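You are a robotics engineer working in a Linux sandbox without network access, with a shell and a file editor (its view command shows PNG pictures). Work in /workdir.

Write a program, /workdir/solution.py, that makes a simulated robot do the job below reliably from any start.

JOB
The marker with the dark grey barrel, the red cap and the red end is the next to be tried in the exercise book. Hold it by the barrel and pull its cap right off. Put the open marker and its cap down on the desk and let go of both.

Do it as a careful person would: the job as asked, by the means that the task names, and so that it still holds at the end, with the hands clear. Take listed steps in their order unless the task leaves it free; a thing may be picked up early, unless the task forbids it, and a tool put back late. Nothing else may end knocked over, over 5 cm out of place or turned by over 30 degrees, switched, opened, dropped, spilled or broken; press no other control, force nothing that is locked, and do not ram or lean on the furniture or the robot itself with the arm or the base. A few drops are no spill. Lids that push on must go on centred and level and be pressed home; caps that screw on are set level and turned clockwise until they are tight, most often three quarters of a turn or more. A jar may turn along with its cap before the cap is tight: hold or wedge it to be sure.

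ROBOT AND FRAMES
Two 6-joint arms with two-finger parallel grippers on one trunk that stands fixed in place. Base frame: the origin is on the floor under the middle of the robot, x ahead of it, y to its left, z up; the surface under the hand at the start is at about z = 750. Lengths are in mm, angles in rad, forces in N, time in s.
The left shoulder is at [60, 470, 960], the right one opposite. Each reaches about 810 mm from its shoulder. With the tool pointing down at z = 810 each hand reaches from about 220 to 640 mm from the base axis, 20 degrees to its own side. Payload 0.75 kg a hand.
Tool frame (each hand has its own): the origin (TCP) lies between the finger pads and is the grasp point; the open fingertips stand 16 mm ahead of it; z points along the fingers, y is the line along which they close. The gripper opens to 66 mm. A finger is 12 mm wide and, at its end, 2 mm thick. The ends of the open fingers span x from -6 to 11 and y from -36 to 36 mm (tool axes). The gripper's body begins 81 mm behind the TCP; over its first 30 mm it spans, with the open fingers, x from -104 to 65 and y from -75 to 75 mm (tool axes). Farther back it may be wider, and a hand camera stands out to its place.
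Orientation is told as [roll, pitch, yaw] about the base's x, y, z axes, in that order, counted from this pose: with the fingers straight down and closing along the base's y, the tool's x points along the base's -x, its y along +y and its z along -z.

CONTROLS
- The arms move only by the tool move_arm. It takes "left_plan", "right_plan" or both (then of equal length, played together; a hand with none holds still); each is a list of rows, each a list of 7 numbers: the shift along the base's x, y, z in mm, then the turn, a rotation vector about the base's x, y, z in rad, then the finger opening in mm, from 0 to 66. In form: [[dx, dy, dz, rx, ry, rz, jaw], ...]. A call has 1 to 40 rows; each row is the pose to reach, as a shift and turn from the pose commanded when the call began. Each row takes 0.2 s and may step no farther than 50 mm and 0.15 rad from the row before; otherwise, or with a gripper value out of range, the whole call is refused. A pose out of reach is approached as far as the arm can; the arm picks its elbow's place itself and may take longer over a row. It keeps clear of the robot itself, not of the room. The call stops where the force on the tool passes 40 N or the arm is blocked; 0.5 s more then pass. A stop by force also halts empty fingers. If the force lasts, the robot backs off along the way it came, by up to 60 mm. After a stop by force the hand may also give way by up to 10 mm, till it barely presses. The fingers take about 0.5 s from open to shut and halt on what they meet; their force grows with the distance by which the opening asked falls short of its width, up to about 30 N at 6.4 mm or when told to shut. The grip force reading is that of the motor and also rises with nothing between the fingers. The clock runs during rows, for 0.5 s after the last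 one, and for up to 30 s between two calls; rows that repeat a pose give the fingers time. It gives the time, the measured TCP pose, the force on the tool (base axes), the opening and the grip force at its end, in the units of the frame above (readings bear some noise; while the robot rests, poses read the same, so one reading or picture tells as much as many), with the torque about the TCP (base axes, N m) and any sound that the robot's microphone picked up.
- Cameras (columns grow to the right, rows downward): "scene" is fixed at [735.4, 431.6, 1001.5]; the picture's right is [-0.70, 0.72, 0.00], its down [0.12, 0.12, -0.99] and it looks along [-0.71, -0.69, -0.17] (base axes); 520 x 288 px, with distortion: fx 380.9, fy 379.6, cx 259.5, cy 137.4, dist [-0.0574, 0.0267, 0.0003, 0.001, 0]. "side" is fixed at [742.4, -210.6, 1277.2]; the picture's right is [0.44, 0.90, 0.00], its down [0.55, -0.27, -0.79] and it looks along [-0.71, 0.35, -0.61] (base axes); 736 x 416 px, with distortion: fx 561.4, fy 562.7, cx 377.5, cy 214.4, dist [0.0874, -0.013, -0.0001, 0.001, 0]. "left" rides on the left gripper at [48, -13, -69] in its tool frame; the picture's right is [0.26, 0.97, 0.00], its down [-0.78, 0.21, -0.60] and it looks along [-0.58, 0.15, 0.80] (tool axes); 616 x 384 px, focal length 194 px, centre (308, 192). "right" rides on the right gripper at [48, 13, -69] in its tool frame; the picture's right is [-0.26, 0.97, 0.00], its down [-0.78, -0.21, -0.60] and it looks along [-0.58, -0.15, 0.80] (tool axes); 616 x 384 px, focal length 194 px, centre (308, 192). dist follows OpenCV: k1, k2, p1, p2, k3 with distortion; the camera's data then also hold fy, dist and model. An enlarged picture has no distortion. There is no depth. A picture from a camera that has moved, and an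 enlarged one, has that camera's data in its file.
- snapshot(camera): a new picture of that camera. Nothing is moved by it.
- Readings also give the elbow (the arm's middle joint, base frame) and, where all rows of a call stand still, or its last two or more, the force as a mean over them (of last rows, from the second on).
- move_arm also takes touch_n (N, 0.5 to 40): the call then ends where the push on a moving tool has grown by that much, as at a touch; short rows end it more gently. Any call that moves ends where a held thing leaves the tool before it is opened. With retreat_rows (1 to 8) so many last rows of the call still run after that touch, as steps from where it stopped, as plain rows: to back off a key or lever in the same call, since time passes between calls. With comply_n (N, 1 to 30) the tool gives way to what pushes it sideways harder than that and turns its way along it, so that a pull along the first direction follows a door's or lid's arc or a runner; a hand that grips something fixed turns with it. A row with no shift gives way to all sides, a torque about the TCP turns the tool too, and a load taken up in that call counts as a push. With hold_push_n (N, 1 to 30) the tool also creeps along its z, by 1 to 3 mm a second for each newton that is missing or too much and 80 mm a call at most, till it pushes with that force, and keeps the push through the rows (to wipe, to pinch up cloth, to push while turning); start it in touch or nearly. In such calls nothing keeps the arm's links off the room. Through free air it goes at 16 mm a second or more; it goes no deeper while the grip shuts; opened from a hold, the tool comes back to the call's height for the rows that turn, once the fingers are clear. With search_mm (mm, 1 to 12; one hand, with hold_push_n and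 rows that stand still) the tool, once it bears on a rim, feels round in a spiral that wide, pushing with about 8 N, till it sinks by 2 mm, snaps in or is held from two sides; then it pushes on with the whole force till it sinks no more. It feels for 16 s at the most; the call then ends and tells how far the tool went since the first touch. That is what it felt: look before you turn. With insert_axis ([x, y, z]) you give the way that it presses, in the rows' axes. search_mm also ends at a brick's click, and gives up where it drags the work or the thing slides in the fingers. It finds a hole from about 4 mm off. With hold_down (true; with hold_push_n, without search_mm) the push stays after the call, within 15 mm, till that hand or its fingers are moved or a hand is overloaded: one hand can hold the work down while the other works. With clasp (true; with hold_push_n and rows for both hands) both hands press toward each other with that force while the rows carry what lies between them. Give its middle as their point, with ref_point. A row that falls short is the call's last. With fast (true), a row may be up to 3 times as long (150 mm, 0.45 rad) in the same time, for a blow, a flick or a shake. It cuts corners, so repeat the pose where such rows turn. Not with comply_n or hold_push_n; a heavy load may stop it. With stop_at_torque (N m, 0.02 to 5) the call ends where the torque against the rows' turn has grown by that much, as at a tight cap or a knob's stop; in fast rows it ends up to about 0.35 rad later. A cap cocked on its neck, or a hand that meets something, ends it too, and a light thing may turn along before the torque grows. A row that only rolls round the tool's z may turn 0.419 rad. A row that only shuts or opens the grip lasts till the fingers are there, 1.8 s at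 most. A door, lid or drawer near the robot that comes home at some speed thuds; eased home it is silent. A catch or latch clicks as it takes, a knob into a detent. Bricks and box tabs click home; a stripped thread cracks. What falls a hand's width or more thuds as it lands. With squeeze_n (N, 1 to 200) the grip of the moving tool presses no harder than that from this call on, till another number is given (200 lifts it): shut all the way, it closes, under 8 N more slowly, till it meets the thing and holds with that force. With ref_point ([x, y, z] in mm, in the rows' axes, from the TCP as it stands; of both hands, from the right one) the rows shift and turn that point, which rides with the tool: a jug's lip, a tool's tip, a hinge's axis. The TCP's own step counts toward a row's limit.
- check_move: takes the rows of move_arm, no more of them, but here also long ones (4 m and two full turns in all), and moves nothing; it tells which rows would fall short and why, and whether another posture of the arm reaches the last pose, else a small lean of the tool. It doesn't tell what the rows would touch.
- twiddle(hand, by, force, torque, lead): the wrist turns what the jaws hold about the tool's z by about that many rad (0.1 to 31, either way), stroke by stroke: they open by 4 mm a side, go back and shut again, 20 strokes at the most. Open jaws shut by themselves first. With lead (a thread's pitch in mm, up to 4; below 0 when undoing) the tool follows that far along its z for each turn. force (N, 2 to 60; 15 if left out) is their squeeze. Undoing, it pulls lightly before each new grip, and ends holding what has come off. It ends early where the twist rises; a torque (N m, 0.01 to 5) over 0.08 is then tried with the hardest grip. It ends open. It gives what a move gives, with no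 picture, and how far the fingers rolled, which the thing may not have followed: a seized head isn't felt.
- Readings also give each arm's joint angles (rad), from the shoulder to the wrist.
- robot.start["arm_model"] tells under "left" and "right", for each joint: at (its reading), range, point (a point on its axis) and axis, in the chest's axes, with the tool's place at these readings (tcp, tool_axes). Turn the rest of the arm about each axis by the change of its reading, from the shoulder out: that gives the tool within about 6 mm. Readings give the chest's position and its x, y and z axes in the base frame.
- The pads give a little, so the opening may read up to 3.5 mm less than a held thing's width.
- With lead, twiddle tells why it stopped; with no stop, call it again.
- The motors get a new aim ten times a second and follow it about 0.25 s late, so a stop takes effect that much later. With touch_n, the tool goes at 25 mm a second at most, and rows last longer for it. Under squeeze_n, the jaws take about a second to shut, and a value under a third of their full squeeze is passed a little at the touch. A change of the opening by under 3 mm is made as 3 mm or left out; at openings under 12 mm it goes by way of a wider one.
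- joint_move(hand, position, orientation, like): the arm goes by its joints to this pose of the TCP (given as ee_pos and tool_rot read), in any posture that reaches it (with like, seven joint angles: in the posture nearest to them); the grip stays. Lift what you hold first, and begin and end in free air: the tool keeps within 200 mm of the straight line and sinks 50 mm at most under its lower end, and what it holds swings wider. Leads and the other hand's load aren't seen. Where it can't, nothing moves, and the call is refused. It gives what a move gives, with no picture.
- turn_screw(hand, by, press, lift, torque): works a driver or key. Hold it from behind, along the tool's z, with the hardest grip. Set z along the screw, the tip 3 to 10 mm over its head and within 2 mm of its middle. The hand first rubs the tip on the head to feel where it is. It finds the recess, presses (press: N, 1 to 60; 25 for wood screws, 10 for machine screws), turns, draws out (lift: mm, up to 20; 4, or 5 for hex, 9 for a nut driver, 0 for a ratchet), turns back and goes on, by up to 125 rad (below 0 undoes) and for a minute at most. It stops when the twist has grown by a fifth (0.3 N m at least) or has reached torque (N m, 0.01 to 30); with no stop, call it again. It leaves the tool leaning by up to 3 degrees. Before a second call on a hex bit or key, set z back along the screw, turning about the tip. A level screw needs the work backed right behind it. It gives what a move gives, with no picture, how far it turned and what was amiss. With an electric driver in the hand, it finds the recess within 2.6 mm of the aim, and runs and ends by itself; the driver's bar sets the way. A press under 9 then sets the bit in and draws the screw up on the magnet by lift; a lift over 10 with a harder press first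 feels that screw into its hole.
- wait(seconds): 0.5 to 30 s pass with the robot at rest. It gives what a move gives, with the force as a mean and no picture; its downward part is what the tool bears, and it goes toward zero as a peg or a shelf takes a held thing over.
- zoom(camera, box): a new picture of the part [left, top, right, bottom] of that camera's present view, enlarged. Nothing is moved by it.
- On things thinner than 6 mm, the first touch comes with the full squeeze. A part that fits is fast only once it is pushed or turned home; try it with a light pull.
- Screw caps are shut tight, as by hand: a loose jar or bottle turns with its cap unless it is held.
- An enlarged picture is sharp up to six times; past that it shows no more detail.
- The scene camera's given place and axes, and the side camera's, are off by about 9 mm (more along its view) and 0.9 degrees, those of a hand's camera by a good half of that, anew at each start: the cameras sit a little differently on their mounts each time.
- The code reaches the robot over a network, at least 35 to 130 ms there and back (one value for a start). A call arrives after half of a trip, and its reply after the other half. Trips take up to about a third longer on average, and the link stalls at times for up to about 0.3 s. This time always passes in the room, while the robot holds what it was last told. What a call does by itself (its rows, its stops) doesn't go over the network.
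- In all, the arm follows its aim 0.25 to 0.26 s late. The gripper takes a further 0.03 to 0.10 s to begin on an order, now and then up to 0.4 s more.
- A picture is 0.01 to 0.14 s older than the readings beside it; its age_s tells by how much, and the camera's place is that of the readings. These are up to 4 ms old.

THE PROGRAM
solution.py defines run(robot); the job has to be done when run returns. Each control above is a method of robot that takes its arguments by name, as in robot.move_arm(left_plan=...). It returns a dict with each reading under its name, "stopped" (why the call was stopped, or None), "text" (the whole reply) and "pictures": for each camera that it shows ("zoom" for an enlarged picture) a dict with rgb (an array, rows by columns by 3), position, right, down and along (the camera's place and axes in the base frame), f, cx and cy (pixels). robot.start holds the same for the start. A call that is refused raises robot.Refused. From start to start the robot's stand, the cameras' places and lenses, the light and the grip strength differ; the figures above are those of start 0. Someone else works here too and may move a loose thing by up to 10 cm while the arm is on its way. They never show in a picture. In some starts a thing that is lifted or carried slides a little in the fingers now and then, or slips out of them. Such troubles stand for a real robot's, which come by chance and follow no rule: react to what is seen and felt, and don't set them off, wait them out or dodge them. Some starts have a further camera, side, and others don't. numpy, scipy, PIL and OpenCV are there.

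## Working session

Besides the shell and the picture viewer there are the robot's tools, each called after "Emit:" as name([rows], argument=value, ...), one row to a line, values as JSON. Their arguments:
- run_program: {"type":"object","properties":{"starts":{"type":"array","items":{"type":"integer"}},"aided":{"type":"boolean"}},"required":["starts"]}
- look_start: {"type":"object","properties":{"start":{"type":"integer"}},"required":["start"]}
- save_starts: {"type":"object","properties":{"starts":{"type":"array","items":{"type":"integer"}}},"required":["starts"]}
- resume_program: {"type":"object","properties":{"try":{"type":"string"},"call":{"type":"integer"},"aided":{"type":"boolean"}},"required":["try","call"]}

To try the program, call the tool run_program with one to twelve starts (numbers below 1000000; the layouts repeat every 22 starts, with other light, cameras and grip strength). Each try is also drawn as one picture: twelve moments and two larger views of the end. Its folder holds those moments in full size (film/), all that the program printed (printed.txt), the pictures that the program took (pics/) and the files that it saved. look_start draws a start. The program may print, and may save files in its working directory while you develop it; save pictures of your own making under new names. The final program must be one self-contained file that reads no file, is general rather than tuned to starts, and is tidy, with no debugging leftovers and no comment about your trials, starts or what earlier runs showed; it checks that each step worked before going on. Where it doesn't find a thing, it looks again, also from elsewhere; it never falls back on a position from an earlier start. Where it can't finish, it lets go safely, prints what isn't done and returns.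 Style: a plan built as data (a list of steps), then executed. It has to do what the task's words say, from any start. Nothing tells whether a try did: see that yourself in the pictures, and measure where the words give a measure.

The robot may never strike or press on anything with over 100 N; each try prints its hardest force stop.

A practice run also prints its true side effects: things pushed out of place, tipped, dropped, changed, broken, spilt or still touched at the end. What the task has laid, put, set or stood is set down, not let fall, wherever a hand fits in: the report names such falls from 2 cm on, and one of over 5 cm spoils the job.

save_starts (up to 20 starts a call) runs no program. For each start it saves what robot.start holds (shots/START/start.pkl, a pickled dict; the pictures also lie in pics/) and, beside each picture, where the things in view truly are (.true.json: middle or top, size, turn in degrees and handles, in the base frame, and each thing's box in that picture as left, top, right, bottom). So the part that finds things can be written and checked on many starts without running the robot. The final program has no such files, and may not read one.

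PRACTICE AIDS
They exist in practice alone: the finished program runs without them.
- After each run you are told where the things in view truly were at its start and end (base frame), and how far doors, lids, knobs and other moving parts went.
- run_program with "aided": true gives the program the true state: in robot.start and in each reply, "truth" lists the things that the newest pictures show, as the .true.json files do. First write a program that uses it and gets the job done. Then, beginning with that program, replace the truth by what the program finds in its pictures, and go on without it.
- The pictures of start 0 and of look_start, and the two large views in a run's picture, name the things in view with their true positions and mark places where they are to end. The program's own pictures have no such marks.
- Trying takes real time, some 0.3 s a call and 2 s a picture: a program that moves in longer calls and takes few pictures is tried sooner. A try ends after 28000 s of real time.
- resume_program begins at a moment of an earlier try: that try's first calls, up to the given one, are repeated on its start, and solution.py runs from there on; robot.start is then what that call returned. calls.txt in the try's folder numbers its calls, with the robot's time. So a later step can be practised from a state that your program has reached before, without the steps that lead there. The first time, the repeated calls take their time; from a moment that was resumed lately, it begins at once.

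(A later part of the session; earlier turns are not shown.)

```bash
cd /workdir && ls dev runs | head -80 && cat dev/main.py
```

```text
dev:
base.py
col.py
main.py
mont.py
prog.py
steps.py
summ.py
t1.py
t2.py
t3.py
t4.py
vis.py
wrap.py

runs:
003_start1
004_start1
005_start1
006_start1
007_start0
007_start2
007_start3
007_start4
007_start5
007_start6
007_start7
007_start8
008_start0
009_start11
"""Uncap the red marker and lay the open marker and its cap on the desk.

One hand takes the barrel and the other the cap. The hands lean apart, so that they keep clear
of each other and each hand's camera looks down between its fingers. Places are measured with
the camera of the hand that goes there, and the height of the desk is felt.
Lengths are in mm, angles in rad, forces in N.
"""
from dataclasses import dataclass
from itertools import product

import cv2
import numpy as np
from scipy.ndimage import map_coordinates
from scipy.spatial.transform import Rotation

HANDS = ("left", "right")
AHEAD, LEFT, UP = np.eye(3)
STILL = np.zeros(3)
INWARD = {"left": -LEFT, "right": LEFT}
AXIS_Z = 758.0  # height of the axis of a marker that lies on the desk

# Places on the capped marker, along its axis from the middle of the cap.
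MOUTH_AT = -21.0
MIDDLE_AT = -50.0
BARREL_GRIP_AT = -76.0
END_AT = -113.0

# The gripper, in tool axes.
TOOL_DOWN = np.diag([-1.0, 1.0, -1.0])
PINCH = np.array([0.0, 0.0, 10.5])  # where the pads meet a marker that lies on the desk
TIP_X, TIP_Z = 6.0, 16.0  # the fingertip's corner that faces the hand's camera
TIP_WEDGES = {"left": ((97, 174), (28, 110)), "right": ((70, 150), (8, 83))}  # its edges in the picture, degrees

LEAN = np.radians(22)
WIDE_JAW, READY_JAW, SHUT_JAW = 66.0, 40.0, 0.0
HELD_WIDTHS = (9.0, 20.0)
HIGH, LOW, LIFT = 110.0, 27.0, 12.0  # heights of the pinch point over the marker's axis
APART = 70.0  # how far the cap is drawn from its seat
PULL_LIMIT = 34.0
LOOKOUTS = ((360.0, 90.0, 190.0), (340.0, 260.0, 190.0), (430.0, 150.0, 230.0))  # x, y to each side, height
ATTEMPTS = 6


class Trouble(Exception):
    """A step did not have the result that it should."""


# ---------------------------------------------------------------- geometry

def norm(vector):
    return float(np.linalg.norm(vector))


def unit(vector):
    return vector / norm(vector)


def level(vector):
    return np.array([vector[0], vector[1], 0.0])


def turned(vector, angle):
    return Rotation.from_rotvec(angle * UP).apply(vector)


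def leaning(facing):
    """Tool axes that close across a level direction, with the fingers down and pointing along it."""
    x = np.cos(LEAN) * facing + np.sin(LEAN) * UP
    z = np.sin(LEAN) * facing - np.cos(LEAN) * UP
    return np.column_stack([x, np.cross(z, x), z])


def tool_pose(reading, hand):
    turn = Rotation.from_euler("xyz", reading[hand + "_tool_rot"]).as_matrix()
    return np.array(reading[hand + "_ee_pos"], float), turn @ TOOL_DOWN


@dataclass
class Marker:
    """How a marker lies: the middle of its cap (or of the cap's seat) and the way from its end to there."""
    cap: np.ndarray
    axis: np.ndarray
    score: float = 1.0

    def at(self, along, across=0.0):
        return self.cap + np.multiply.outer(along, self.axis) + across * np.cross(self.axis, UP)

    def line(self, first, last, across=0.0):
        return self.at(np.linspace(first, last, 15), across)


# ---------------------------------------------------------------- seeing

@dataclass
class Spot:
    """A red patch of a picture, laid onto a level plane."""
    points: np.ndarray
    centre: np.ndarray
    axis: np.ndarray
    length: float
    width: float
    area: float
    cut_off: bool

    def near_end(self, axis):
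        """The middle of the edge that is met first on the way along axis."""
        along = self.points @ axis
        first = np.percentile(along, 1)
        middle = self.points[along < first + 18].mean(axis=0)
        return middle + (first - middle @ axis) * axis


class View:
    """A picture with its camera, sorted by colour into red, desk wood and the rest."""

    def __init__(self, picture):
        self.rgb = np.asarray(picture["rgb"])
        self.position = np.array(picture["position"], float)
        self.axes = np.array([picture[key] for key in ("right", "down", "along")], float)
        self.matrix = np.array([[picture["f"], 0.0, picture["cx"]],
                                [0.0, picture.get("fy", picture["f"]), picture["cy"]],
                                [0.0, 0.0, 1.0]])
        self.dist = np.asarray(picture.get("dist", np.zeros(5)), float)
        smooth = cv2.GaussianBlur(self.rgb.astype(np.float32) / 255, (0, 0), 0.6)
        hue, saturation, self.value = cv2.split(cv2.cvtColor(smooth, cv2.COLOR_RGB2HSV))
        hue = (hue + 180) % 360 - 180
        self.red = ((np.abs(hue) < 17) & (saturation > 0.42) & (self.value > 0.16)).astype(np.uint8)
        self.wood = ((hue > 20) & (hue < 62) & (saturation > 0.2)).astype(np.uint8)
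        self.grey = 1 - self.red - self.wood

    def sample(self, layer, points):
        """The layer's values where the points show; nan for points out of view."""
        local = (points - self.position) @ self.axes.T
        local[:, 2] = np.maximum(local[:, 2], 1e-3)
        pixels = cv2.projectPoints(local, STILL, STILL, self.matrix, self.dist)[0][:, 0]
        pixels = np.clip(pixels, -1e4, 1e4)
        return map_coordinates(layer, pixels.T[::-1], output=float, order=1, cval=np.nan)

    def mean(self, layer, *lines):
        """The layer's mean over lines of points; 0 where most of them are out of view."""
        values = self.sample(layer, np.vstack(lines))
        return 0.0 if np.isnan(values).mean() > 0.5 else float(np.nanmean(values))

    def red_spots(self, z):
        """The red patches that would lie within the arms' reach, were they at height z."""
        count, labels, stats, _ = cv2.connectedComponentsWithStats(self.red)
        rows, columns = labels.shape
        spots = []
        for label in range(1, count):
            x, y, w, h, size = stats[label]
            if size < 4:
                continue
            pixels = np.argwhere(labels[y:y + h, x:x + w] == label)[:, None, ::-1] + (x, y)
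            flat = cv2.undistortPoints(pixels.astype(float), self.matrix, self.dist)[:, 0]
            rays = np.column_stack([flat, np.ones(size)]) @ self.axes
            if rays[:, 2].max() > -0.08:
                continue
            depth = (z - self.position[2]) / rays[:, 2]
            points = self.position + rays * depth[:, None]
            centre = np.average(points, axis=0, weights=depth ** 3)
            if not (120 < centre[0] < 660 and abs(centre[1]) < 500):
                continue
            spread, axes = np.linalg.eigh(np.cov(points[:, :2].T, aweights=depth ** 3))
            width, length = np.sqrt(12 * np.maximum(spread, 0))
            area = np.sum(depth ** 2 / np.linalg.norm(rays, axis=1)) / self.matrix[0, 0] ** 2
            cut_off = x == 0 or y == 0 or x + w == columns or y + h == rows
            spots.append(Spot(points, centre, level(axes[:, 1]), length, width, area, cut_off))
        return spots


def best_of(found):
    return max(found, key=lambda marker: marker.score, default=None)


def find_capped(view, z=AXIS_Z):
    """A long and a short red patch with a dark grey barrel between them; its length gives its distance."""
    spots = view.red_spots(z)
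    caps = [spot for spot in spots if (130 if spot.cut_off else 200) < spot.area < 1300]
    ends = [spot for spot in spots if 25 < spot.area < 300 and not spot.cut_off]
    found = []
    for cap, end in product(caps, ends):
        if end.area > (0.9 if cap.cut_off else 0.65) * cap.area:
            continue
        mark, mark_at = (cap.near_end(unit(cap.centre - end.centre)), MOUTH_AT) if cap.cut_off else (cap.centre, 0.0)
        scale = norm(mark - end.centre) / (mark_at - END_AT)
        if not 0.72 < scale < 1.35:
            continue
        axis = unit(mark - end.centre)
        marker = Marker(view.position + (mark - view.position) / scale - mark_at * axis, axis)
        on_cap = marker.line(-14, 0 if cap.cut_off else 14)
        dark = (view.value < 0.75 * view.mean(view.value, on_cap)).astype(np.uint8)
        marker.score = min(view.mean(view.red, on_cap), view.mean(view.grey, marker.line(-98, -30)),
                           view.mean(dark, marker.line(-85, -48)) + 0.3)
        if marker.score > 0.7:
            found.append(marker)
    return best_of(found)


def find_barrel(view, z=AXIS_Z):
    """The red end with the grey barrel that runs from it over the desk, whether capped or not."""
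    found = []
    for end in view.red_spots(z):
        if end.cut_off or not 60 < end.area < 300:
            continue
        axes = np.array([turned(AHEAD, angle) for angle in np.radians(np.arange(0, 360, 3))])
        trials = [Marker(end.centre - END_AT * axis, axis) for axis in axes]
        scores = np.array([view.mean(view.grey, m.line(-100, -45, -3), m.line(-100, -45, 3))
                           * view.mean(view.wood, m.line(-100, -45, -13), m.line(-100, -45, 13)) for m in trials])
        if scores.max() > 0.5:
            axis = unit(axes[scores > 0.9 * scores.max()].sum(axis=0))
            found.append(Marker(end.centre - END_AT * axis, axis, scores.max()))
    return best_of(found)


def find_cap(view, z=AXIS_Z, towards=LEFT):
    """A red patch of the cap's size, whether on the marker or not."""
    return best_of(Marker(spot.centre, np.copysign(1, spot.axis @ towards) * spot.axis, spot.area)
                   for spot in view.red_spots(z)
                   if 30 < spot.length < 60 and 9 < spot.width < 27 and not spot.cut_off)


def find_loose_cap(view):
    """The cap with nothing but the desk round it."""
    cap = find_cap(view)
    if cap is None:
        return None
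    around = ([cap.line(-36, -29)], [cap.line(29, 36)], [cap.line(-20, 20, -19), cap.line(-20, 20, 19)])
    return cap if min(view.mean(view.wood, *lines) for lines in around) > 0.7 else None


def find_open_marker(view):
    """The barrel on the desk with its grey neck bare."""
    barrel = find_barrel(view)
    if barrel is None:
        return None
    neck = barrel.line(-18, -6)
    return barrel if view.mean(1 - view.red, neck) > 0.8 else None


def bare_share(views, marker):
    """How much of the strip that the job needs, were the marker to lie so, is seen to be bare desk."""
    points = np.vstack([marker.line(END_AT - APART / 2, APART / 2 + 25, across) for across in (-30, -20, 20, 30)])
    points[:, 2] = AXIS_Z - 8
    return float(np.any([view.sample(view.wood, points) > 0.5 for view in views], axis=0).mean())


def wedge_kernels(first, second, radius=10):
    """Averaging kernels for the inside of a wedge between two angles and for three sectors round it."""
    y, x = np.mgrid[-radius:radius + 1, -radius:radius + 1]
    disc = (np.hypot(x, y) <= radius) / (np.hypot(x, y) + 2)
    angle = (np.degrees(np.arctan2(y, x)) - second) % 360
    gap = 360 - (second - first)
    sectors = ((gap + 6, 354), (8, gap / 3), (gap / 3, 2 * gap / 3), (2 * gap / 3, gap - 8))
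    kernels = [disc * ((angle > low) & (angle <= high)) for low, high in sectors]
    return [(kernel / kernel.sum()).astype(np.float32) for kernel in kernels]


class Mount:
    """How far a hand's camera sits off its given place, told by where the fingertips show in its pictures."""

    def __init__(self, hand):
        self.hand = hand
        ticks = np.arange(-26.0, 26.5)
        self.shifts = np.stack(np.meshgrid(ticks, ticks, ticks), axis=-1).reshape(-1, 3)
        self.votes = np.zeros((2, len(self.shifts)))
        self.shift = STILL

    def learn(self, view, reading):
        tcp, axes = tool_pose(reading, self.hand)
        brightness = np.log(view.rgb[..., 0].astype(np.float32) + 12)
        for votes, side, wedge in zip(self.votes, (-1, 1), TIP_WEDGES[self.hand]):
            inside, *around = [cv2.filter2D(brightness, -1, kernel) for kernel in wedge_kernels(*wedge)]
            corner = np.array([TIP_X, side * reading[self.hand + "_width"] / 2, TIP_Z])
            pixels = (tcp + (corner - self.shifts) @ axes.T - view.position) @ view.axes.T @ view.matrix.T
            contrast = map_coordinates(np.min(around, axis=0) - inside, (pixels[:, 1::-1] / pixels[:, 2:]).T, order=1)
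            votes += np.clip(contrast, 0, 1.2)
        total = self.votes.mean(axis=0) + self.votes.min(axis=0)
        self.shift = self.shifts[total >= 0.97 * total.max()].mean(axis=0)


# ---------------------------------------------------------------- moving

class Rig:
    """The arms and cameras. A goal is a place for a hand's pinch point and the tool's axes there."""

    def __init__(self, robot):
        self.robot = robot
        self.now = robot.start
        self.cameras = list(robot.start["pictures"])
        self.jaw = {hand: WIDE_JAW for hand in HANDS}
        self.mounts = {hand: Mount(hand) for hand in HANDS}

    def axes(self, hand):
        return tool_pose(self.now, hand)[1]

    def pinch(self, hand):
        tcp, axes = tool_pose(self.now, hand)
        return tcp + axes @ PINCH

    def force(self, hand):
        return np.array(self.now[hand + "_wrist_force"], float)

    def holds(self, hand):
        return self.jaw[hand] == SHUT_JAW and HELD_WIDTHS[0] < self.now[hand + "_width"] < HELD_WIDTHS[1]

    def look(self, camera):
        view = View(self.robot.snapshot(camera=camera)["pictures"][camera])
        if camera in HANDS:
            if self.now[camera + "_width"] > 30:
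                self.mounts[camera].learn(view, self.now)
            view.position += self.axes(camera) @ self.mounts[camera].shift
        return view

    def way_to(self, hand, point, axes):
        """The shift and the turn from the measured pose to a goal."""
        tcp, present = tool_pose(self.now, hand)
        return point - axes @ PINCH - tcp, Rotation.from_matrix(axes @ present.T).as_rotvec()

    def row(self, hand, shift, turn):
        return [float(value) for value in (*shift, *turn, self.jaw[hand])]

    def can_reach(self, routes):
        plans = {hand + "_plan": [self.row(hand, *self.way_to(hand, *goal)) for goal in goals]
                 for hand, goals in routes.items()}
        return "fall short" not in self.robot.check_move(**plans)["text"]

    def move(self, ways, stride=35.0, rest=0):
        """Shift and turn the hands together along straight lines."""
        count = max(max(norm(shift) / stride, norm(turn) / 0.13) for shift, turn in ways.values())
        count = int(np.clip(np.ceil(count), 1, 40 - rest))
        parts = [(index + 1) / count for index in range(count)] + [1.0] * rest
        self.now = self.robot.move_arm(**{hand + "_plan": [self.row(hand, part * shift, part * turn) for part in parts]
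                                          for hand, (shift, turn) in ways.items()})
        if self.now["stopped"]:
            raise Trouble(self.now["stopped"])

    def shift(self, shifts, **options):
        self.move({hand: (shift, STILL) for hand, shift in shifts.items()}, **options)

    def go(self, goals, within=3.0, stride=35.0):
        """Go to the goals, and make up for what the soft joints fall short."""
        for _ in range(3):
            ways = {hand: self.way_to(hand, *goal) for hand, goal in goals.items()}
            ways = {hand: way for hand, way in ways.items() if norm(way[0]) > within or norm(way[1]) > 0.03}
            if not ways:
                return
            self.move(ways, stride)
        if any(norm(self.pinch(hand) - point) > 25 for hand, (point, _) in goals.items()):
            raise Trouble("a hand fell short of its goal")

    def rise(self, hands, height):
        """Bring hands that are lower straight up to a height over the marker's axis."""
        self.go({hand: (level(self.pinch(hand)) + (AXIS_Z + height) * UP, self.axes(hand))
                 for hand in hands if self.pinch(hand)[2] < AXIS_Z + height}, within=12, stride=20)

    def set_jaws(self, hands, opening):
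        self.jaw.update({hand: opening for hand in hands})
        if hands:
            self.shift({hand: STILL for hand in hands}, rest=2)

    def touch_down(self, goals):
        """Sink over the goals in short steps till each hand stalls on the desk, then take the push off."""
        sinking = dict(goals)
        free_pushes = {hand: [] for hand in goals}
        for _ in range(60):
            before = {hand: self.pinch(hand)[2] for hand in sinking}
            ways = {hand: self.way_to(hand, *goal) for hand, goal in sinking.items()}
            self.move({hand: (0.7 * level(shift) - 4 * UP, 0.5 * turn) for hand, (shift, turn) in ways.items()})
            for hand, height in before.items():
                sunk, push = height - self.pinch(hand)[2], self.force(hand)[2]
                if sunk > 2.0:
                    free_pushes[hand].append(push)
                elif sunk < 1.3 and push > np.median(free_pushes[hand] or [7.0]) + 4.5:
                    del sinking[hand]
            if not sinking:
                self.shift({hand: 5 * UP for hand in goals})
                return
            if min(before.values()) < AXIS_Z - 35:
                break
        raise Trouble("the desk was not felt")

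    def let_go(self):
        """Set down whatever is held, open the fingers and raise both hands."""
        holding = [hand for hand in HANDS if self.holds(hand)]
        self.set_jaws([hand for hand in HANDS if hand not in holding and self.jaw[hand] == SHUT_JAW], READY_JAW)
        if holding:
            self.touch_down({hand: (self.pinch(hand), self.axes(hand)) for hand in holding})
            self.set_jaws(holding, READY_JAW)
        self.rise(HANDS, HIGH + 15)


# ---------------------------------------------------------------- steps

class Job:
    def __init__(self, robot):
        self.rig = Rig(robot)
        self.views = []
        self.marker = None
        self.holder = self.puller = None
        self.grips = {}
        self.pulled = False


def look_round(job):
    """Yield the views of all cameras from where the hands are, then from one lookout after another."""
    rig = job.rig
    for lookout in (None, *LOOKOUTS):
        if lookout:
            x, y, height = lookout
            rig.jaw.update({hand: WIDE_JAW for hand in HANDS})
            rig.go({hand: (x * AHEAD - y * inward + (AXIS_Z + height) * UP, leaning(inward))
                    for hand, inward in INWARD.items()}, within=20)
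        job.views = [rig.look(camera) for camera in rig.cameras]
        yield job.views


def find_marker(job):
    """Take the place that most cameras agree on."""
    for views in look_round(job):
        found = [marker for marker in map(find_capped, views) if marker]
        if found:
            group = max(([m for m in found if norm(m.cap - first.cap) < 70 and m.axis @ first.axis > 0.8]
                         for first in found), key=len)
            cap = level(np.median([m.cap for m in group], axis=0)) + AXIS_Z * UP
            job.marker = Marker(cap, unit(np.median([m.axis for m in group], axis=0)))
            return
    raise Trouble("the capped marker is not in sight")


def hover(job):
    """Bring both hands over the marker and see that it still lies there."""
    rig = job.rig
    for _ in range(4):
        marker = job.marker
        job.holder, job.puller = ("right", "left") if marker.axis @ LEFT > 0 else ("left", "right")
        inward = INWARD[job.holder]
        facing = marker.axis if marker.axis @ inward > 0.97 else inward
        over = marker.at(MIDDLE_AT) + HIGH * UP
        over[0] = np.clip(over[0], 270, 480)
        rig.go({job.holder: (over - 30 * facing, leaning(facing)),
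                job.puller: (over + 115 * facing, leaning(-facing))}, within=10)
        views = [rig.look(job.holder), rig.look(job.puller)]
        job.views += views
        seen = find_capped(views[0]) or find_capped(views[1])
        if seen is None:
            find_marker(job)
            continue
        job.marker = seen
        if norm(level(seen.cap - marker.cap)) < 35 and seen.axis @ inward > -0.2:
            return
    raise Trouble("the marker is not seen from close by")


def grasp(rig, hand, marker, along, turn, locate, leeway):
    """Come down over a place on the marker, checking by sight on the way, and shut the fingers on it.

    The hand faces the way of the marker's axis, turned by turn. Returns how the marker lay.
    """
    def look_again(known):
        seen = locate(rig.look(hand), known)
        if seen is None or norm(level(seen.at(along) - known.at(along))) > 45 or seen.axis @ known.axis < 0.9:
            raise Trouble("the marker is no longer where it was")
        return seen

    def goal(height):
        return marker.at(along) + height * UP, leaning(turned(marker.axis, turn))

    marker = look_again(marker)
    rig.jaw[hand] = READY_JAW
    for _ in range(3):
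        rig.go({hand: goal(LOW)})
        marker = look_again(marker)
        shift, twist = rig.way_to(hand, *goal(LOW))
        if norm(level(shift)) > 6 or abs(twist[2]) > 0.07:
            continue
        rig.touch_down({hand: goal(0)})
        miss = look_again(marker).at(along) - rig.pinch(hand)
        if abs(miss @ marker.axis) < leeway and abs(miss @ np.cross(marker.axis, UP)) < 9:
            rig.set_jaws([hand], SHUT_JAW)
            check_holding(rig, [hand])
            return marker
        rig.rise([hand], LOW + 10)
    raise Trouble("the fingers did not get round the marker")


def locate_barrel(view, known):
    return find_capped(view, known.cap[2]) or find_barrel(view, known.cap[2])


def locate_cap(view, known):
    return find_cap(view, AXIS_Z, known.axis)


def check_holding(rig, hands):
    for hand in hands:
        if not rig.holds(hand):
            raise Trouble(f"the {hand} hand does not hold its part")


def suits_both_hands(job):
    """Whether both hands reach their grips, with some play, and can draw apart from there."""
    marker = job.marker
    routes = {}
    for hand, along, facing in ((job.holder, BARREL_GRIP_AT, marker.axis), (job.puller, 0.0, -marker.axis)):
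        grip = marker.at(along)
        routes[hand] = [(grip - 8 * AHEAD, leaning(turned(facing, play))) for play in (-0.08, 0.08)]
        routes[hand].append((grip - APART / 2 * facing + 35 * AHEAD, leaning(facing)))
    return abs(marker.axis @ LEFT) > 0.8 and job.rig.can_reach(routes)


def find_bare_place(job):
    """The middle of a bare strip of desk in front of the robot, near the marker."""
    places = [np.array([x, y, AXIS_Z]) for x, y in product(range(315, 400, 20), range(-60, 61, 30))]
    return max(places, key=lambda place: bare_share(job.views, Marker(place - MIDDLE_AT * LEFT, LEFT))
               - norm(place - job.marker.at(MIDDLE_AT)) / 2000)


def carry_marker(job, place):
    """Pick the capped marker up with one hand and lay it across the robot's front."""
    rig, marker = job.rig, job.marker
    middle = marker.at(MIDDLE_AT)
    choices = [(hand, flip + skew, skew) for hand, flip, skew in product(HANDS, (0, np.pi), (0, -0.3, 0.3, -0.6, 0.6))]
    choices.sort(key=lambda choice: (abs(choice[2]), -turned(marker.axis, choice[1]) @ INWARD[choice[0]]))
    parked = None
    for hand, turn, _ in choices:
        other = "left" if hand == "right" else "right"
        if other != parked:
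            parked = other
            rig.go({h: (np.array([350.0, middle[1], AXIS_Z + HIGH + 30]) - (300 if h == other else 40) * INWARD[h],
                        leaning(INWARD[h])) for h in HANDS}, within=20)
        axes = leaning(turned(marker.axis, turn))
        if rig.can_reach({hand: [(middle + HIGH * UP, axes), (middle - 8 * AHEAD, axes)]}):
            break
    else:
        raise Trouble("the marker lies out of reach")
    rig.go({hand: (middle + HIGH * UP, axes)}, within=10)
    grasp(rig, hand, marker, MIDDLE_AT, turn, locate_barrel, leeway=15)
    carried = rig.pinch(hand)[2] + 22
    rig.go({hand: (level(rig.pinch(hand)) + carried * UP, rig.axes(hand))}, within=6, stride=10)
    rig.go({hand: (level(place) + carried * UP, leaning(INWARD[hand]))}, within=8, stride=20)
    check_holding(rig, [hand])
    rig.let_go()


def arrange(job):
    """Leave the marker where it is if that is a fit place for the job; else lay it in one."""
    if suits_both_hands(job) and bare_share(job.views, job.marker) > 0.8:
        return
    carry_marker(job, find_bare_place(job))
    find_marker(job)
    hover(job)
    if not suits_both_hands(job):
        raise Trouble("the marker does not lie where both hands reach it")


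def grip_barrel(job):
    job.marker = grasp(job.rig, job.holder, job.marker, BARREL_GRIP_AT, 0.0, locate_barrel, leeway=12)


def grip_cap(job):
    grasp(job.rig, job.puller, job.marker, 0.0, np.pi, locate_cap, leeway=8)
    check_holding(job.rig, HANDS)
    job.grips = {hand: (job.rig.pinch(hand), job.rig.axes(hand)) for hand in HANDS}


def height_to_go(job, hand):
    return job.grips[hand][0][2] + LIFT - job.rig.pinch(hand)[2]


def lift(job):
    """Raise the marker just clear of the desk with both hands."""
    for _ in range(6):
        if max(height_to_go(job, hand) for hand in HANDS) < 4:
            break
        job.rig.shift({hand: max(height_to_go(job, hand), 0) * UP for hand in HANDS}, stride=8)
    check_holding(job.rig, HANDS)


def pull_cap(job):
    """Draw the hands apart along the marker.

    Till the cap gives, both hands also drift away from the robot. The friction of the joints then
    works with the pull instead of against it, which keeps the arms well under their force limit.
    """
    rig = job.rig
    span = job.grips[job.puller][0] - job.grips[job.holder][0]
    outward = {job.puller: job.marker.axis, job.holder: -job.marker.axis}
    drift = np.cross(job.marker.axis, UP)
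    drift *= np.sign(drift @ AHEAD)

    def gained():
        return (rig.pinch(job.puller) - rig.pinch(job.holder) - span) @ job.marker.axis

    job.pulled = True
    drawn = 0.0
    for _ in range(20):
        step = 2.0 if max(norm(rig.force(hand)) for hand in HANDS) < PULL_LIMIT else 0.0
        rig.shift({hand: step * outward[hand] + 3 * drift + 0.3 * height_to_go(job, hand) * UP for hand in HANDS})
        drawn += step
        check_holding(rig, HANDS)
        if gained() > 35:
            break
    else:
        rig.shift({hand: (gained() / 2 - drawn) * outward[hand] for hand in HANDS}, stride=5)
        raise Trouble("the cap did not give")
    rig.shift({hand: (APART - gained()) / 2 * outward[hand] for hand in HANDS}, stride=5)
    check_holding(rig, HANDS)
    view = rig.look(job.puller)
    cap = find_cap(view, rig.pinch(job.puller)[2], job.marker.axis)
    if cap is None or view.mean(view.grey, cap.line(-36, -27)) > 0.5 > view.mean(view.grey, cap.line(-36, -27, 14)):
        raise Trouble("the cap is not seen clear of the marker")


def put_down(job):
    """Set both parts on the desk, either side of where they were taken, and open the fingers."""
    rig = job.rig
    outward = {job.puller: job.marker.axis, job.holder: -job.marker.axis}
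    goals = {hand: (point + APART / 2 * outward[hand] + LIFT * UP, axes) for hand, (point, axes) in job.grips.items()}
    rig.go(goals, within=8, stride=10)
    check_holding(rig, HANDS)
    rig.touch_down(goals)
    rig.set_jaws(HANDS, READY_JAW)


def withdraw(job):
    job.rig.rise(HANDS, HIGH + 15)


def parts_lie_apart(job):
    """Whether the open marker and its cap are both seen lying on the desk."""
    marker_seen = cap_seen = False
    for views in look_round(job):
        if any(map(find_capped, views)):
            return False
        marker_seen = marker_seen or any(map(find_open_marker, views))
        cap_seen = cap_seen or any(map(find_loose_cap, views))
        if marker_seen and cap_seen:
            return True
    return False


def inspect(job):
    if not parts_lie_apart(job):
        raise Trouble("the open marker and its cap are not both seen on the desk")


PLAN = [
    ("find the marker", find_marker),
    ("bring the hands over it", hover),
    ("see that both hands can work on it", arrange),
    ("grip the barrel", grip_barrel),
    ("grip the cap", grip_cap),
    ("lift the marker", lift),
    ("pull the cap off", pull_cap),
    ("put both parts down", put_down),
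    ("raise the hands", withdraw),
    ("see that both parts lie on the desk", inspect),
]


def execute(job):
    """Run the plan; return the names of the steps that are not done."""
    for index, (name, step) in enumerate(PLAN):
        try:
            step(job)
        except (Trouble, job.rig.robot.Refused) as trouble:
            print(f"Could not {name}: {trouble}.")
            return [name for name, _ in PLAN[index:]]
    return []


def recover(job):
    """Let go safely; return whether the job is done all the same."""
    for _ in range(2):
        try:
            job.rig.let_go()
            return job.pulled and parts_lie_apart(job)
        except (Trouble, job.rig.robot.Refused) as trouble:
            print(f"Could not let go and look: {trouble}.")
    return False


def run(robot):
    job = Job(robot)
    for _ in range(ATTEMPTS):
        undone = execute(job)
        if not undone or recover(job):
            print("Done: the open marker and its cap lie on the desk.")
            return
    print("Not done: " + "; ".join(undone) + ".")
```

```bash
cd /workdir && cat dev/wrap.py && cat dev/summ.py && cat dev/mont.py
```

```text
_run = run
def run(robot):
    import pickle, traceback
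    np.set_printoptions(precision=1, suppress=True, linewidth=200)
    log = []
    lines = []
    import builtins
    def out(*a):
        lines.append(" ".join(map(str, a)))
    globals()["print"] = out
    def tagged(name, fn):
        def g(job):
            out("##", name)
            return fn(job)
        return g
    PLAN[:] = [(n, tagged(n, f)) for n, f in PLAN]
    class Spy:
        Refused = robot.Refused
        start = robot.start
        def __getattr__(self, name):
            def f(**kw):
                r = getattr(robot, name)(**kw)
                log.append((name, kw, r))
                n = len(log)
                if name in ("move_arm", "joint_move", "wait"):
                    s = f"{n} t{r['time']}"
                    for h in HANDS:
                        if h + "_plan" in kw or name != "move_arm":
                            row = kw.get(h + "_plan", [[0] * 7])[-1]
                            s += f" |{h[0]} d{np.array(row[:3])} p{np.array(r[h+'_ee_pos'])} F{np.array(r[h+'_wrist_force']).round().astype(int)} w{r[h+'_width']}/{r[h+'_grip_force']:.0f}"
                    if r["stopped"]: s += " STOP " + r["stopped"]
                    if "sound" in r["text"] or "heard" in r["text"]: s += " SOUND " + str([l for l in r["text"].split("\n") if "sound" in l or "heard" in l])
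                    out(s)
                elif name != "check_move":
                    out(n, name, kw, [(t["centre"], t.get("tilt")) for t in r.get("truth", []) if t["name"].startswith("red perm")])
                return r
            return f
    try:
        spy = Spy()
        if "_before" in globals(): _before(spy)
        _run(spy)
    except Exception:
        out(traceback.format_exc())
        builtins.print(lines[-1][-80:])
    pickle.dump((robot.start, log), open("log.pkl", "wb"))
    open("log.txt", "w").write("\n".join(lines) + "\n")
    builtins.print("\n".join([l[:150] for l in lines if l.startswith(("!", "Done", "Not", "Could"))][-6:]))
import sys,pickle,glob,numpy as np,re
np.set_printoptions(precision=1,suppress=True,linewidth=220)
for d in sorted(glob.glob(f'runs/{sys.argv[1]}_start*'),key=lambda s:int(s.split('start')[1])):
    s,L=pickle.load(open(d+'/log.pkl','rb'))
    mv=[(i+1,kw,r) for i,(n,kw,r) in enumerate(L) if n=='move_arm']
    F=max(np.linalg.norm(r[h+'_wrist_force']) for _,_,r in mv for h in('left','right'))
    pop=[i for i,kw,r in mv if 'heard' in r['text']]
    snd=[re.search('heard.*',r['text']).group(0)[7:] for i,kw,r in mv if 'heard' in r['text']]
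    W={h:sorted({r[h+'_width'] for _,_,r in mv if r[h+'_grip_force']>12}) for h in('left','right')}
    G=max(r['right_grip_force'] for _,_,r in mv)
    txt=open(d+'/log.txt').read()
    print(d[5:],'Fmax %.0f'%F,'grip',G,list(zip(pop,snd)),{h[0]:(w[0],w[-1]) if w else None for h,w in W.items()},'stops',txt.count('STOP'),'sees',txt.count(' see '))
    for l in txt.split('\n'):
        if l.startswith(('   down','!','Not')) and len(sys.argv)>2: print('     ',re.sub(' +',' ',l.replace('array',''))[:150])
import sys,cv2,glob,numpy as np
# usage: mont.py dir cols scale idx...
d=sys.argv[1];cols=int(sys.argv[2]);sc=float(sys.argv[3])
ims=[]
for k in sys.argv[4:]:
    for f in sorted(glob.glob(f'{d}/pics/{k}*.png')):
        im=cv2.resize(cv2.imread(f),(int(616*sc),int(384*sc)),interpolation=cv2.INTER_AREA)
        cv2.putText(im,f.split('/')[-1][:-4],(4,14),0,.45,(0,255,255),1);ims.append(im)
while len(ims)%cols: ims.append(ims[0]*0)
cv2.imwrite('/tmp/a.png',np.vstack([np.hstack(ims[i:i+cols]) for i in range(0,len(ims),cols)]))
```

```bash
cd /workdir && cat dev/main.py dev/wrap.py > solution.py && python -c "import solution"
```

```text
(no output)
```

Emit:
run_program(starts=[0,1,2])

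```text
start 0: the program ran to its end; ended at 51 s after 70 calls; force stops 0; side effects: none; picture: runs/010_start0/film.png
truly, at the start (base frame, mm): red permanent marker middle [388.0, 33.0, 758.0], turned -90.0 degrees; red permanent marker cap middle [395.0, 88.0, 759.0], turned -89.0 degrees; scale tare key middle [523.0, 335.0, 766.0], slid to -0.0 (shut 0.0, open 2.0); exercise book's left page middle [589.0, 99.0, 754.0], its own corners [[477.0, 154.0, 753.0], [494.0, 17.0, 752.0], [702.0, 44.0, 752.0], [685.0, 180.0, 756.0]], 100% lying open; exercise book's right page middle [607.0, -40.0, 754.0], its own corners [[494.0, 15.0, 752.0], [511.0, -121.0, 754.0], [720.0, -95.0, 753.0], [702.0, 42.0, 752.0]], 100% lying open; exercise book cover middle [590.0, 97.0, 752.0], turned to 0.0 degrees (shut 180.0, open 0.0); exercise book middle [607.0, -41.0, 752.0], turned -83.0 degrees; desk scale middle [606.0, 380.0, 759.0], turned -98.0 degrees
truly, at the end (base frame, mm): red permanent marker middle [385.0, -1.0, 758.0], turned 170.0 degrees; red permanent marker cap middle [399.0, 123.0, 758.0], turned -87.0 degrees; exercise book's left page middle [589.0, 99.0, 754.0], its own corners [[477.0, 154.0, 753.0], [494.0, 17.0, 752.0], [702.0, 44.0, 752.0], [685.0, 180.0, 756.0]], 100% lying open; exercise book cover middle [590.0, 97.0, 752.0], turned to 0.0 degrees (shut 180.0, open 0.0); exercise book's right page middle [607.0, -40.0, 754.0], its own corners [[494.0, 15.0, 752.0], [511.0, -121.0, 754.0], [720.0, -95.0, 753.0], [702.0, 42.0, 752.0]], 100% lying open; exercise book middle [607.0, -41.0, 752.0], turned -83.0 degrees; scale tare key middle [523.0, 335.0, 766.0], slid to -0.0 (shut 0.0, open 2.0); desk scale middle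 [606.0, 380.0, 759.0], turned -98.0 degrees; scale power key middle [538.0, 446.0, 766.0], slid to -0.0 (shut 0.0, open 2.0); game controller middle [712.0, -237.0, 768.0], turned -90.0 degrees
truly, parts that move: scale tare key slides from 0 (shut) to 2 (open) mm: -0 at the start, -0 to -0 on the way, -0 at the end; exercise book cover turns from 180 (shut) to 0 (open) degrees: 0 at the start, 0 to 0 on the way, 0 at the end; thumb stick turns from 0 (shut) to 20 (open) degrees: 0 at the start, 0 to 0 on the way, 0 at the end; scale power key slides from 0 (shut) to 2 (open) mm: -0 at the start, -0 to -0 on the way, -0 at the end
Done: the open marker and its cap lie on the desk.

start 1: the program ran to its end; ended at 54 s after 74 calls; force stops 0; side effects: none; picture: runs/010_start1/film.png
truly, at the start (base frame, mm): red permanent marker middle [338.0, -17.0, 758.0], turned -90.0 degrees; red permanent marker cap middle [345.0, 38.0, 759.0], turned -89.0 degrees; scale tare key middle [473.0, 285.0, 766.0], slid to -0.0 (shut 0.0, open 2.0); exercise book's left page middle [539.0, 49.0, 754.0], its own corners [[427.0, 104.0, 753.0], [444.0, -33.0, 752.0], [652.0, -6.0, 752.0], [635.0, 130.0, 756.0]], 100% lying open; exercise book cover middle [540.0, 47.0, 752.0], turned to 0.0 degrees (shut 180.0, open 0.0); exercise book's right page middle [557.0, -90.0, 754.0], its own corners [[444.0, -35.0, 752.0], [461.0, -171.0, 754.0], [670.0, -145.0, 753.0], [652.0, -8.0, 752.0]], 100% lying open; exercise book middle [557.0, -91.0, 752.0], turned -83.0 degrees; desk scale middle [556.0, 330.0, 759.0], turned -98.0 degrees; scale power key middle [488.0, 396.0, 766.0], slid to -0.0 (shut 0.0, open 2.0); game controller middle [662.0,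 -287.0, 768.0], turned -90.0 degrees; charging pad middle [450.0, -535.0, 754.0], turned -90.0 degrees
truly, at the end (base frame, mm): red permanent marker middle [321.0, -47.0, 758.0], turned 174.0 degrees; red permanent marker cap middle [329.0, 75.0, 758.0], turned 174.0 degrees; exercise book's left page middle [539.0, 49.0, 754.0], its own corners [[427.0, 104.0, 753.0], [444.0, -33.0, 752.0], [652.0, -6.0, 752.0], [635.0, 130.0, 756.0]], 100% lying open; exercise book cover middle [540.0, 47.0, 752.0], turned to 0.0 degrees (shut 180.0, open 0.0); exercise book's right page middle [557.0, -90.0, 754.0], its own corners [[444.0, -35.0, 752.0], [461.0, -171.0, 754.0], [670.0, -145.0, 753.0], [652.0, -8.0, 752.0]], 100% lying open; exercise book middle [557.0, -91.0, 752.0], turned -83.0 degrees; scale tare key middle [473.0, 285.0, 766.0], slid to -0.0 (shut 0.0, open 2.0); desk scale middle [556.0, 330.0, 759.0], turned -98.0 degrees; scale power key middle [488.0, 396.0, 766.0], slid to -0.0 (shut 0.0, open 2.0); game controller middle [662.0, -287.0, 768.0], turned -90.0 degrees
truly, parts that move: scale tare key slides from 0 (shut) to 2 (open) mm: -0 at the start, -0 to -0 on the way, -0 at the end; exercise book cover turns from 180 (shut) to 0 (open) degrees: 0 at the start, 0 to 0 on the way, 0 at the end; scale power key slides from 0 (shut) to 2 (open) mm: -0 at the start, -0 to -0 on the way, -0 at the end
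Done: the open marker and its cap lie on the desk.

start 2: the program ran to its end; ended at 57 s after 76 calls; force stops 0; side effects: none; picture: runs/010_start2/film.png
truly, at the start (base frame, mm): red permanent marker middle [338.0, 33.0, 758.0], turned -90.0 degrees; exercise book's right page middle [557.0, -40.0, 754.0], its own corners [[444.0, 15.0, 752.0], [461.0, -121.0, 754.0], [670.0, -95.0, 753.0], [652.0, 42.0, 752.0]], 100% lying open; exercise book middle [557.0, -41.0, 752.0], turned -83.0 degrees; red permanent marker cap middle [345.0, 88.0, 759.0], turned -89.0 degrees; scale tare key middle [473.0, 335.0, 766.0], slid to -0.0 (shut 0.0, open 2.0); game controller middle [662.0, -237.0, 768.0], turned -90.0 degrees; exercise book's left page middle [539.0, 99.0, 754.0], its own corners [[427.0, 154.0, 753.0], [444.0, 17.0, 752.0], [652.0, 44.0, 752.0], [635.0, 180.0, 756.0]], 100% lying open; exercise book cover middle [540.0, 97.0, 752.0], turned to 0.0 degrees (shut 180.0, open 0.0); thumb stick middle [706.0, -224.0, 793.0], turned to 0.0 degrees (shut 0.0, open 20.0); desk scale middle [556.0, 380.0, 759.0], turned -98.0 degrees; scale power key middle [488.0, 446.0, 766.0], slid to -0.0 (shut 0.0, open 2.0); charging pad middle [450.0, -485.0, 754.0], turned -90.0 degrees; blue big-tank marker middle [748.0, -32.0, 759.0], turned -76.0 degrees; blue big-tank marker cap middle [738.0, 20.0, 760.0], turned -76.0 degrees; navy felt pen middle [762.0, -9.0, 755.0], turned -169.0 degrees; blue refillable marker cap middle [766.0, 1.0, 770.0], turned -130.0 degrees
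truly, at the end (base frame, mm): red permanent marker middle [335.0, 2.0, 757.0], turned 83.0 degrees; red permanent marker cap middle [350.0, 121.0, 758.0], turned -86.0 degrees; exercise book's left page middle [539.0, 99.0, 754.0], its own corners [[427.0, 154.0, 753.0], [444.0, 17.0, 752.0], [652.0, 44.0, 752.0], [635.0, 180.0, 756.0]], 100% lying open; exercise book cover middle [540.0, 97.0, 752.0], turned to 0.0 degrees (shut 180.0, open 0.0); exercise book's right page middle [557.0, -40.0, 754.0], its own corners [[444.0, 15.0, 752.0], [461.0, -121.0, 754.0], [670.0, -95.0, 753.0], [652.0, 42.0, 752.0]], 100% lying open; exercise book middle [557.0, -41.0, 752.0], turned -83.0 degrees; scale tare key middle [473.0, 335.0, 766.0], slid to -0.0 (shut 0.0, open 2.0); desk scale middle [556.0, 380.0, 759.0], turned -98.0 degrees; scale power key middle [488.0, 446.0, 766.0], slid to -0.0 (shut 0.0, open 2.0); blue big-tank marker cap middle [738.0, 20.0, 760.0], turned -76.0 degrees; black gel pen cap middle [723.0, 292.0, 756.0], turned -61.0 degrees; navy felt pen cap middle [753.0, 47.0, 755.0], turned -166.0 degrees; game controller middle [662.0, -237.0, 768.0], turned -90.0 degrees; pink felt pen cap middle [761.0, 82.0, 755.0], turned 2.0 degrees; blue big-tank marker middle [748.0, -32.0, 759.0], turned -76.0 degrees; sky blue art marker cap middle [779.0, 80.0, 758.0], turned -105.0 degrees
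truly, parts that move: scale tare key slides from 0 (shut) to 2 (open) mm: -0 at the start, -0 to -0 on the way, -0 at the end; exercise book cover turns from 180 (shut) to 0 (open) degrees: 0 at the start, 0 to 0 on the way, 0 at the end; thumb stick turns from 0 (shut) to 20 (open) degrees: 0 at the start, 0 to 0 on the way, 0 at the end; scale power key slides from 0 (shut) to 2 (open) mm: -0 at the start, -0 to -0 on the way, -0 at the end
Done: the open marker and its cap lie on the desk.
```

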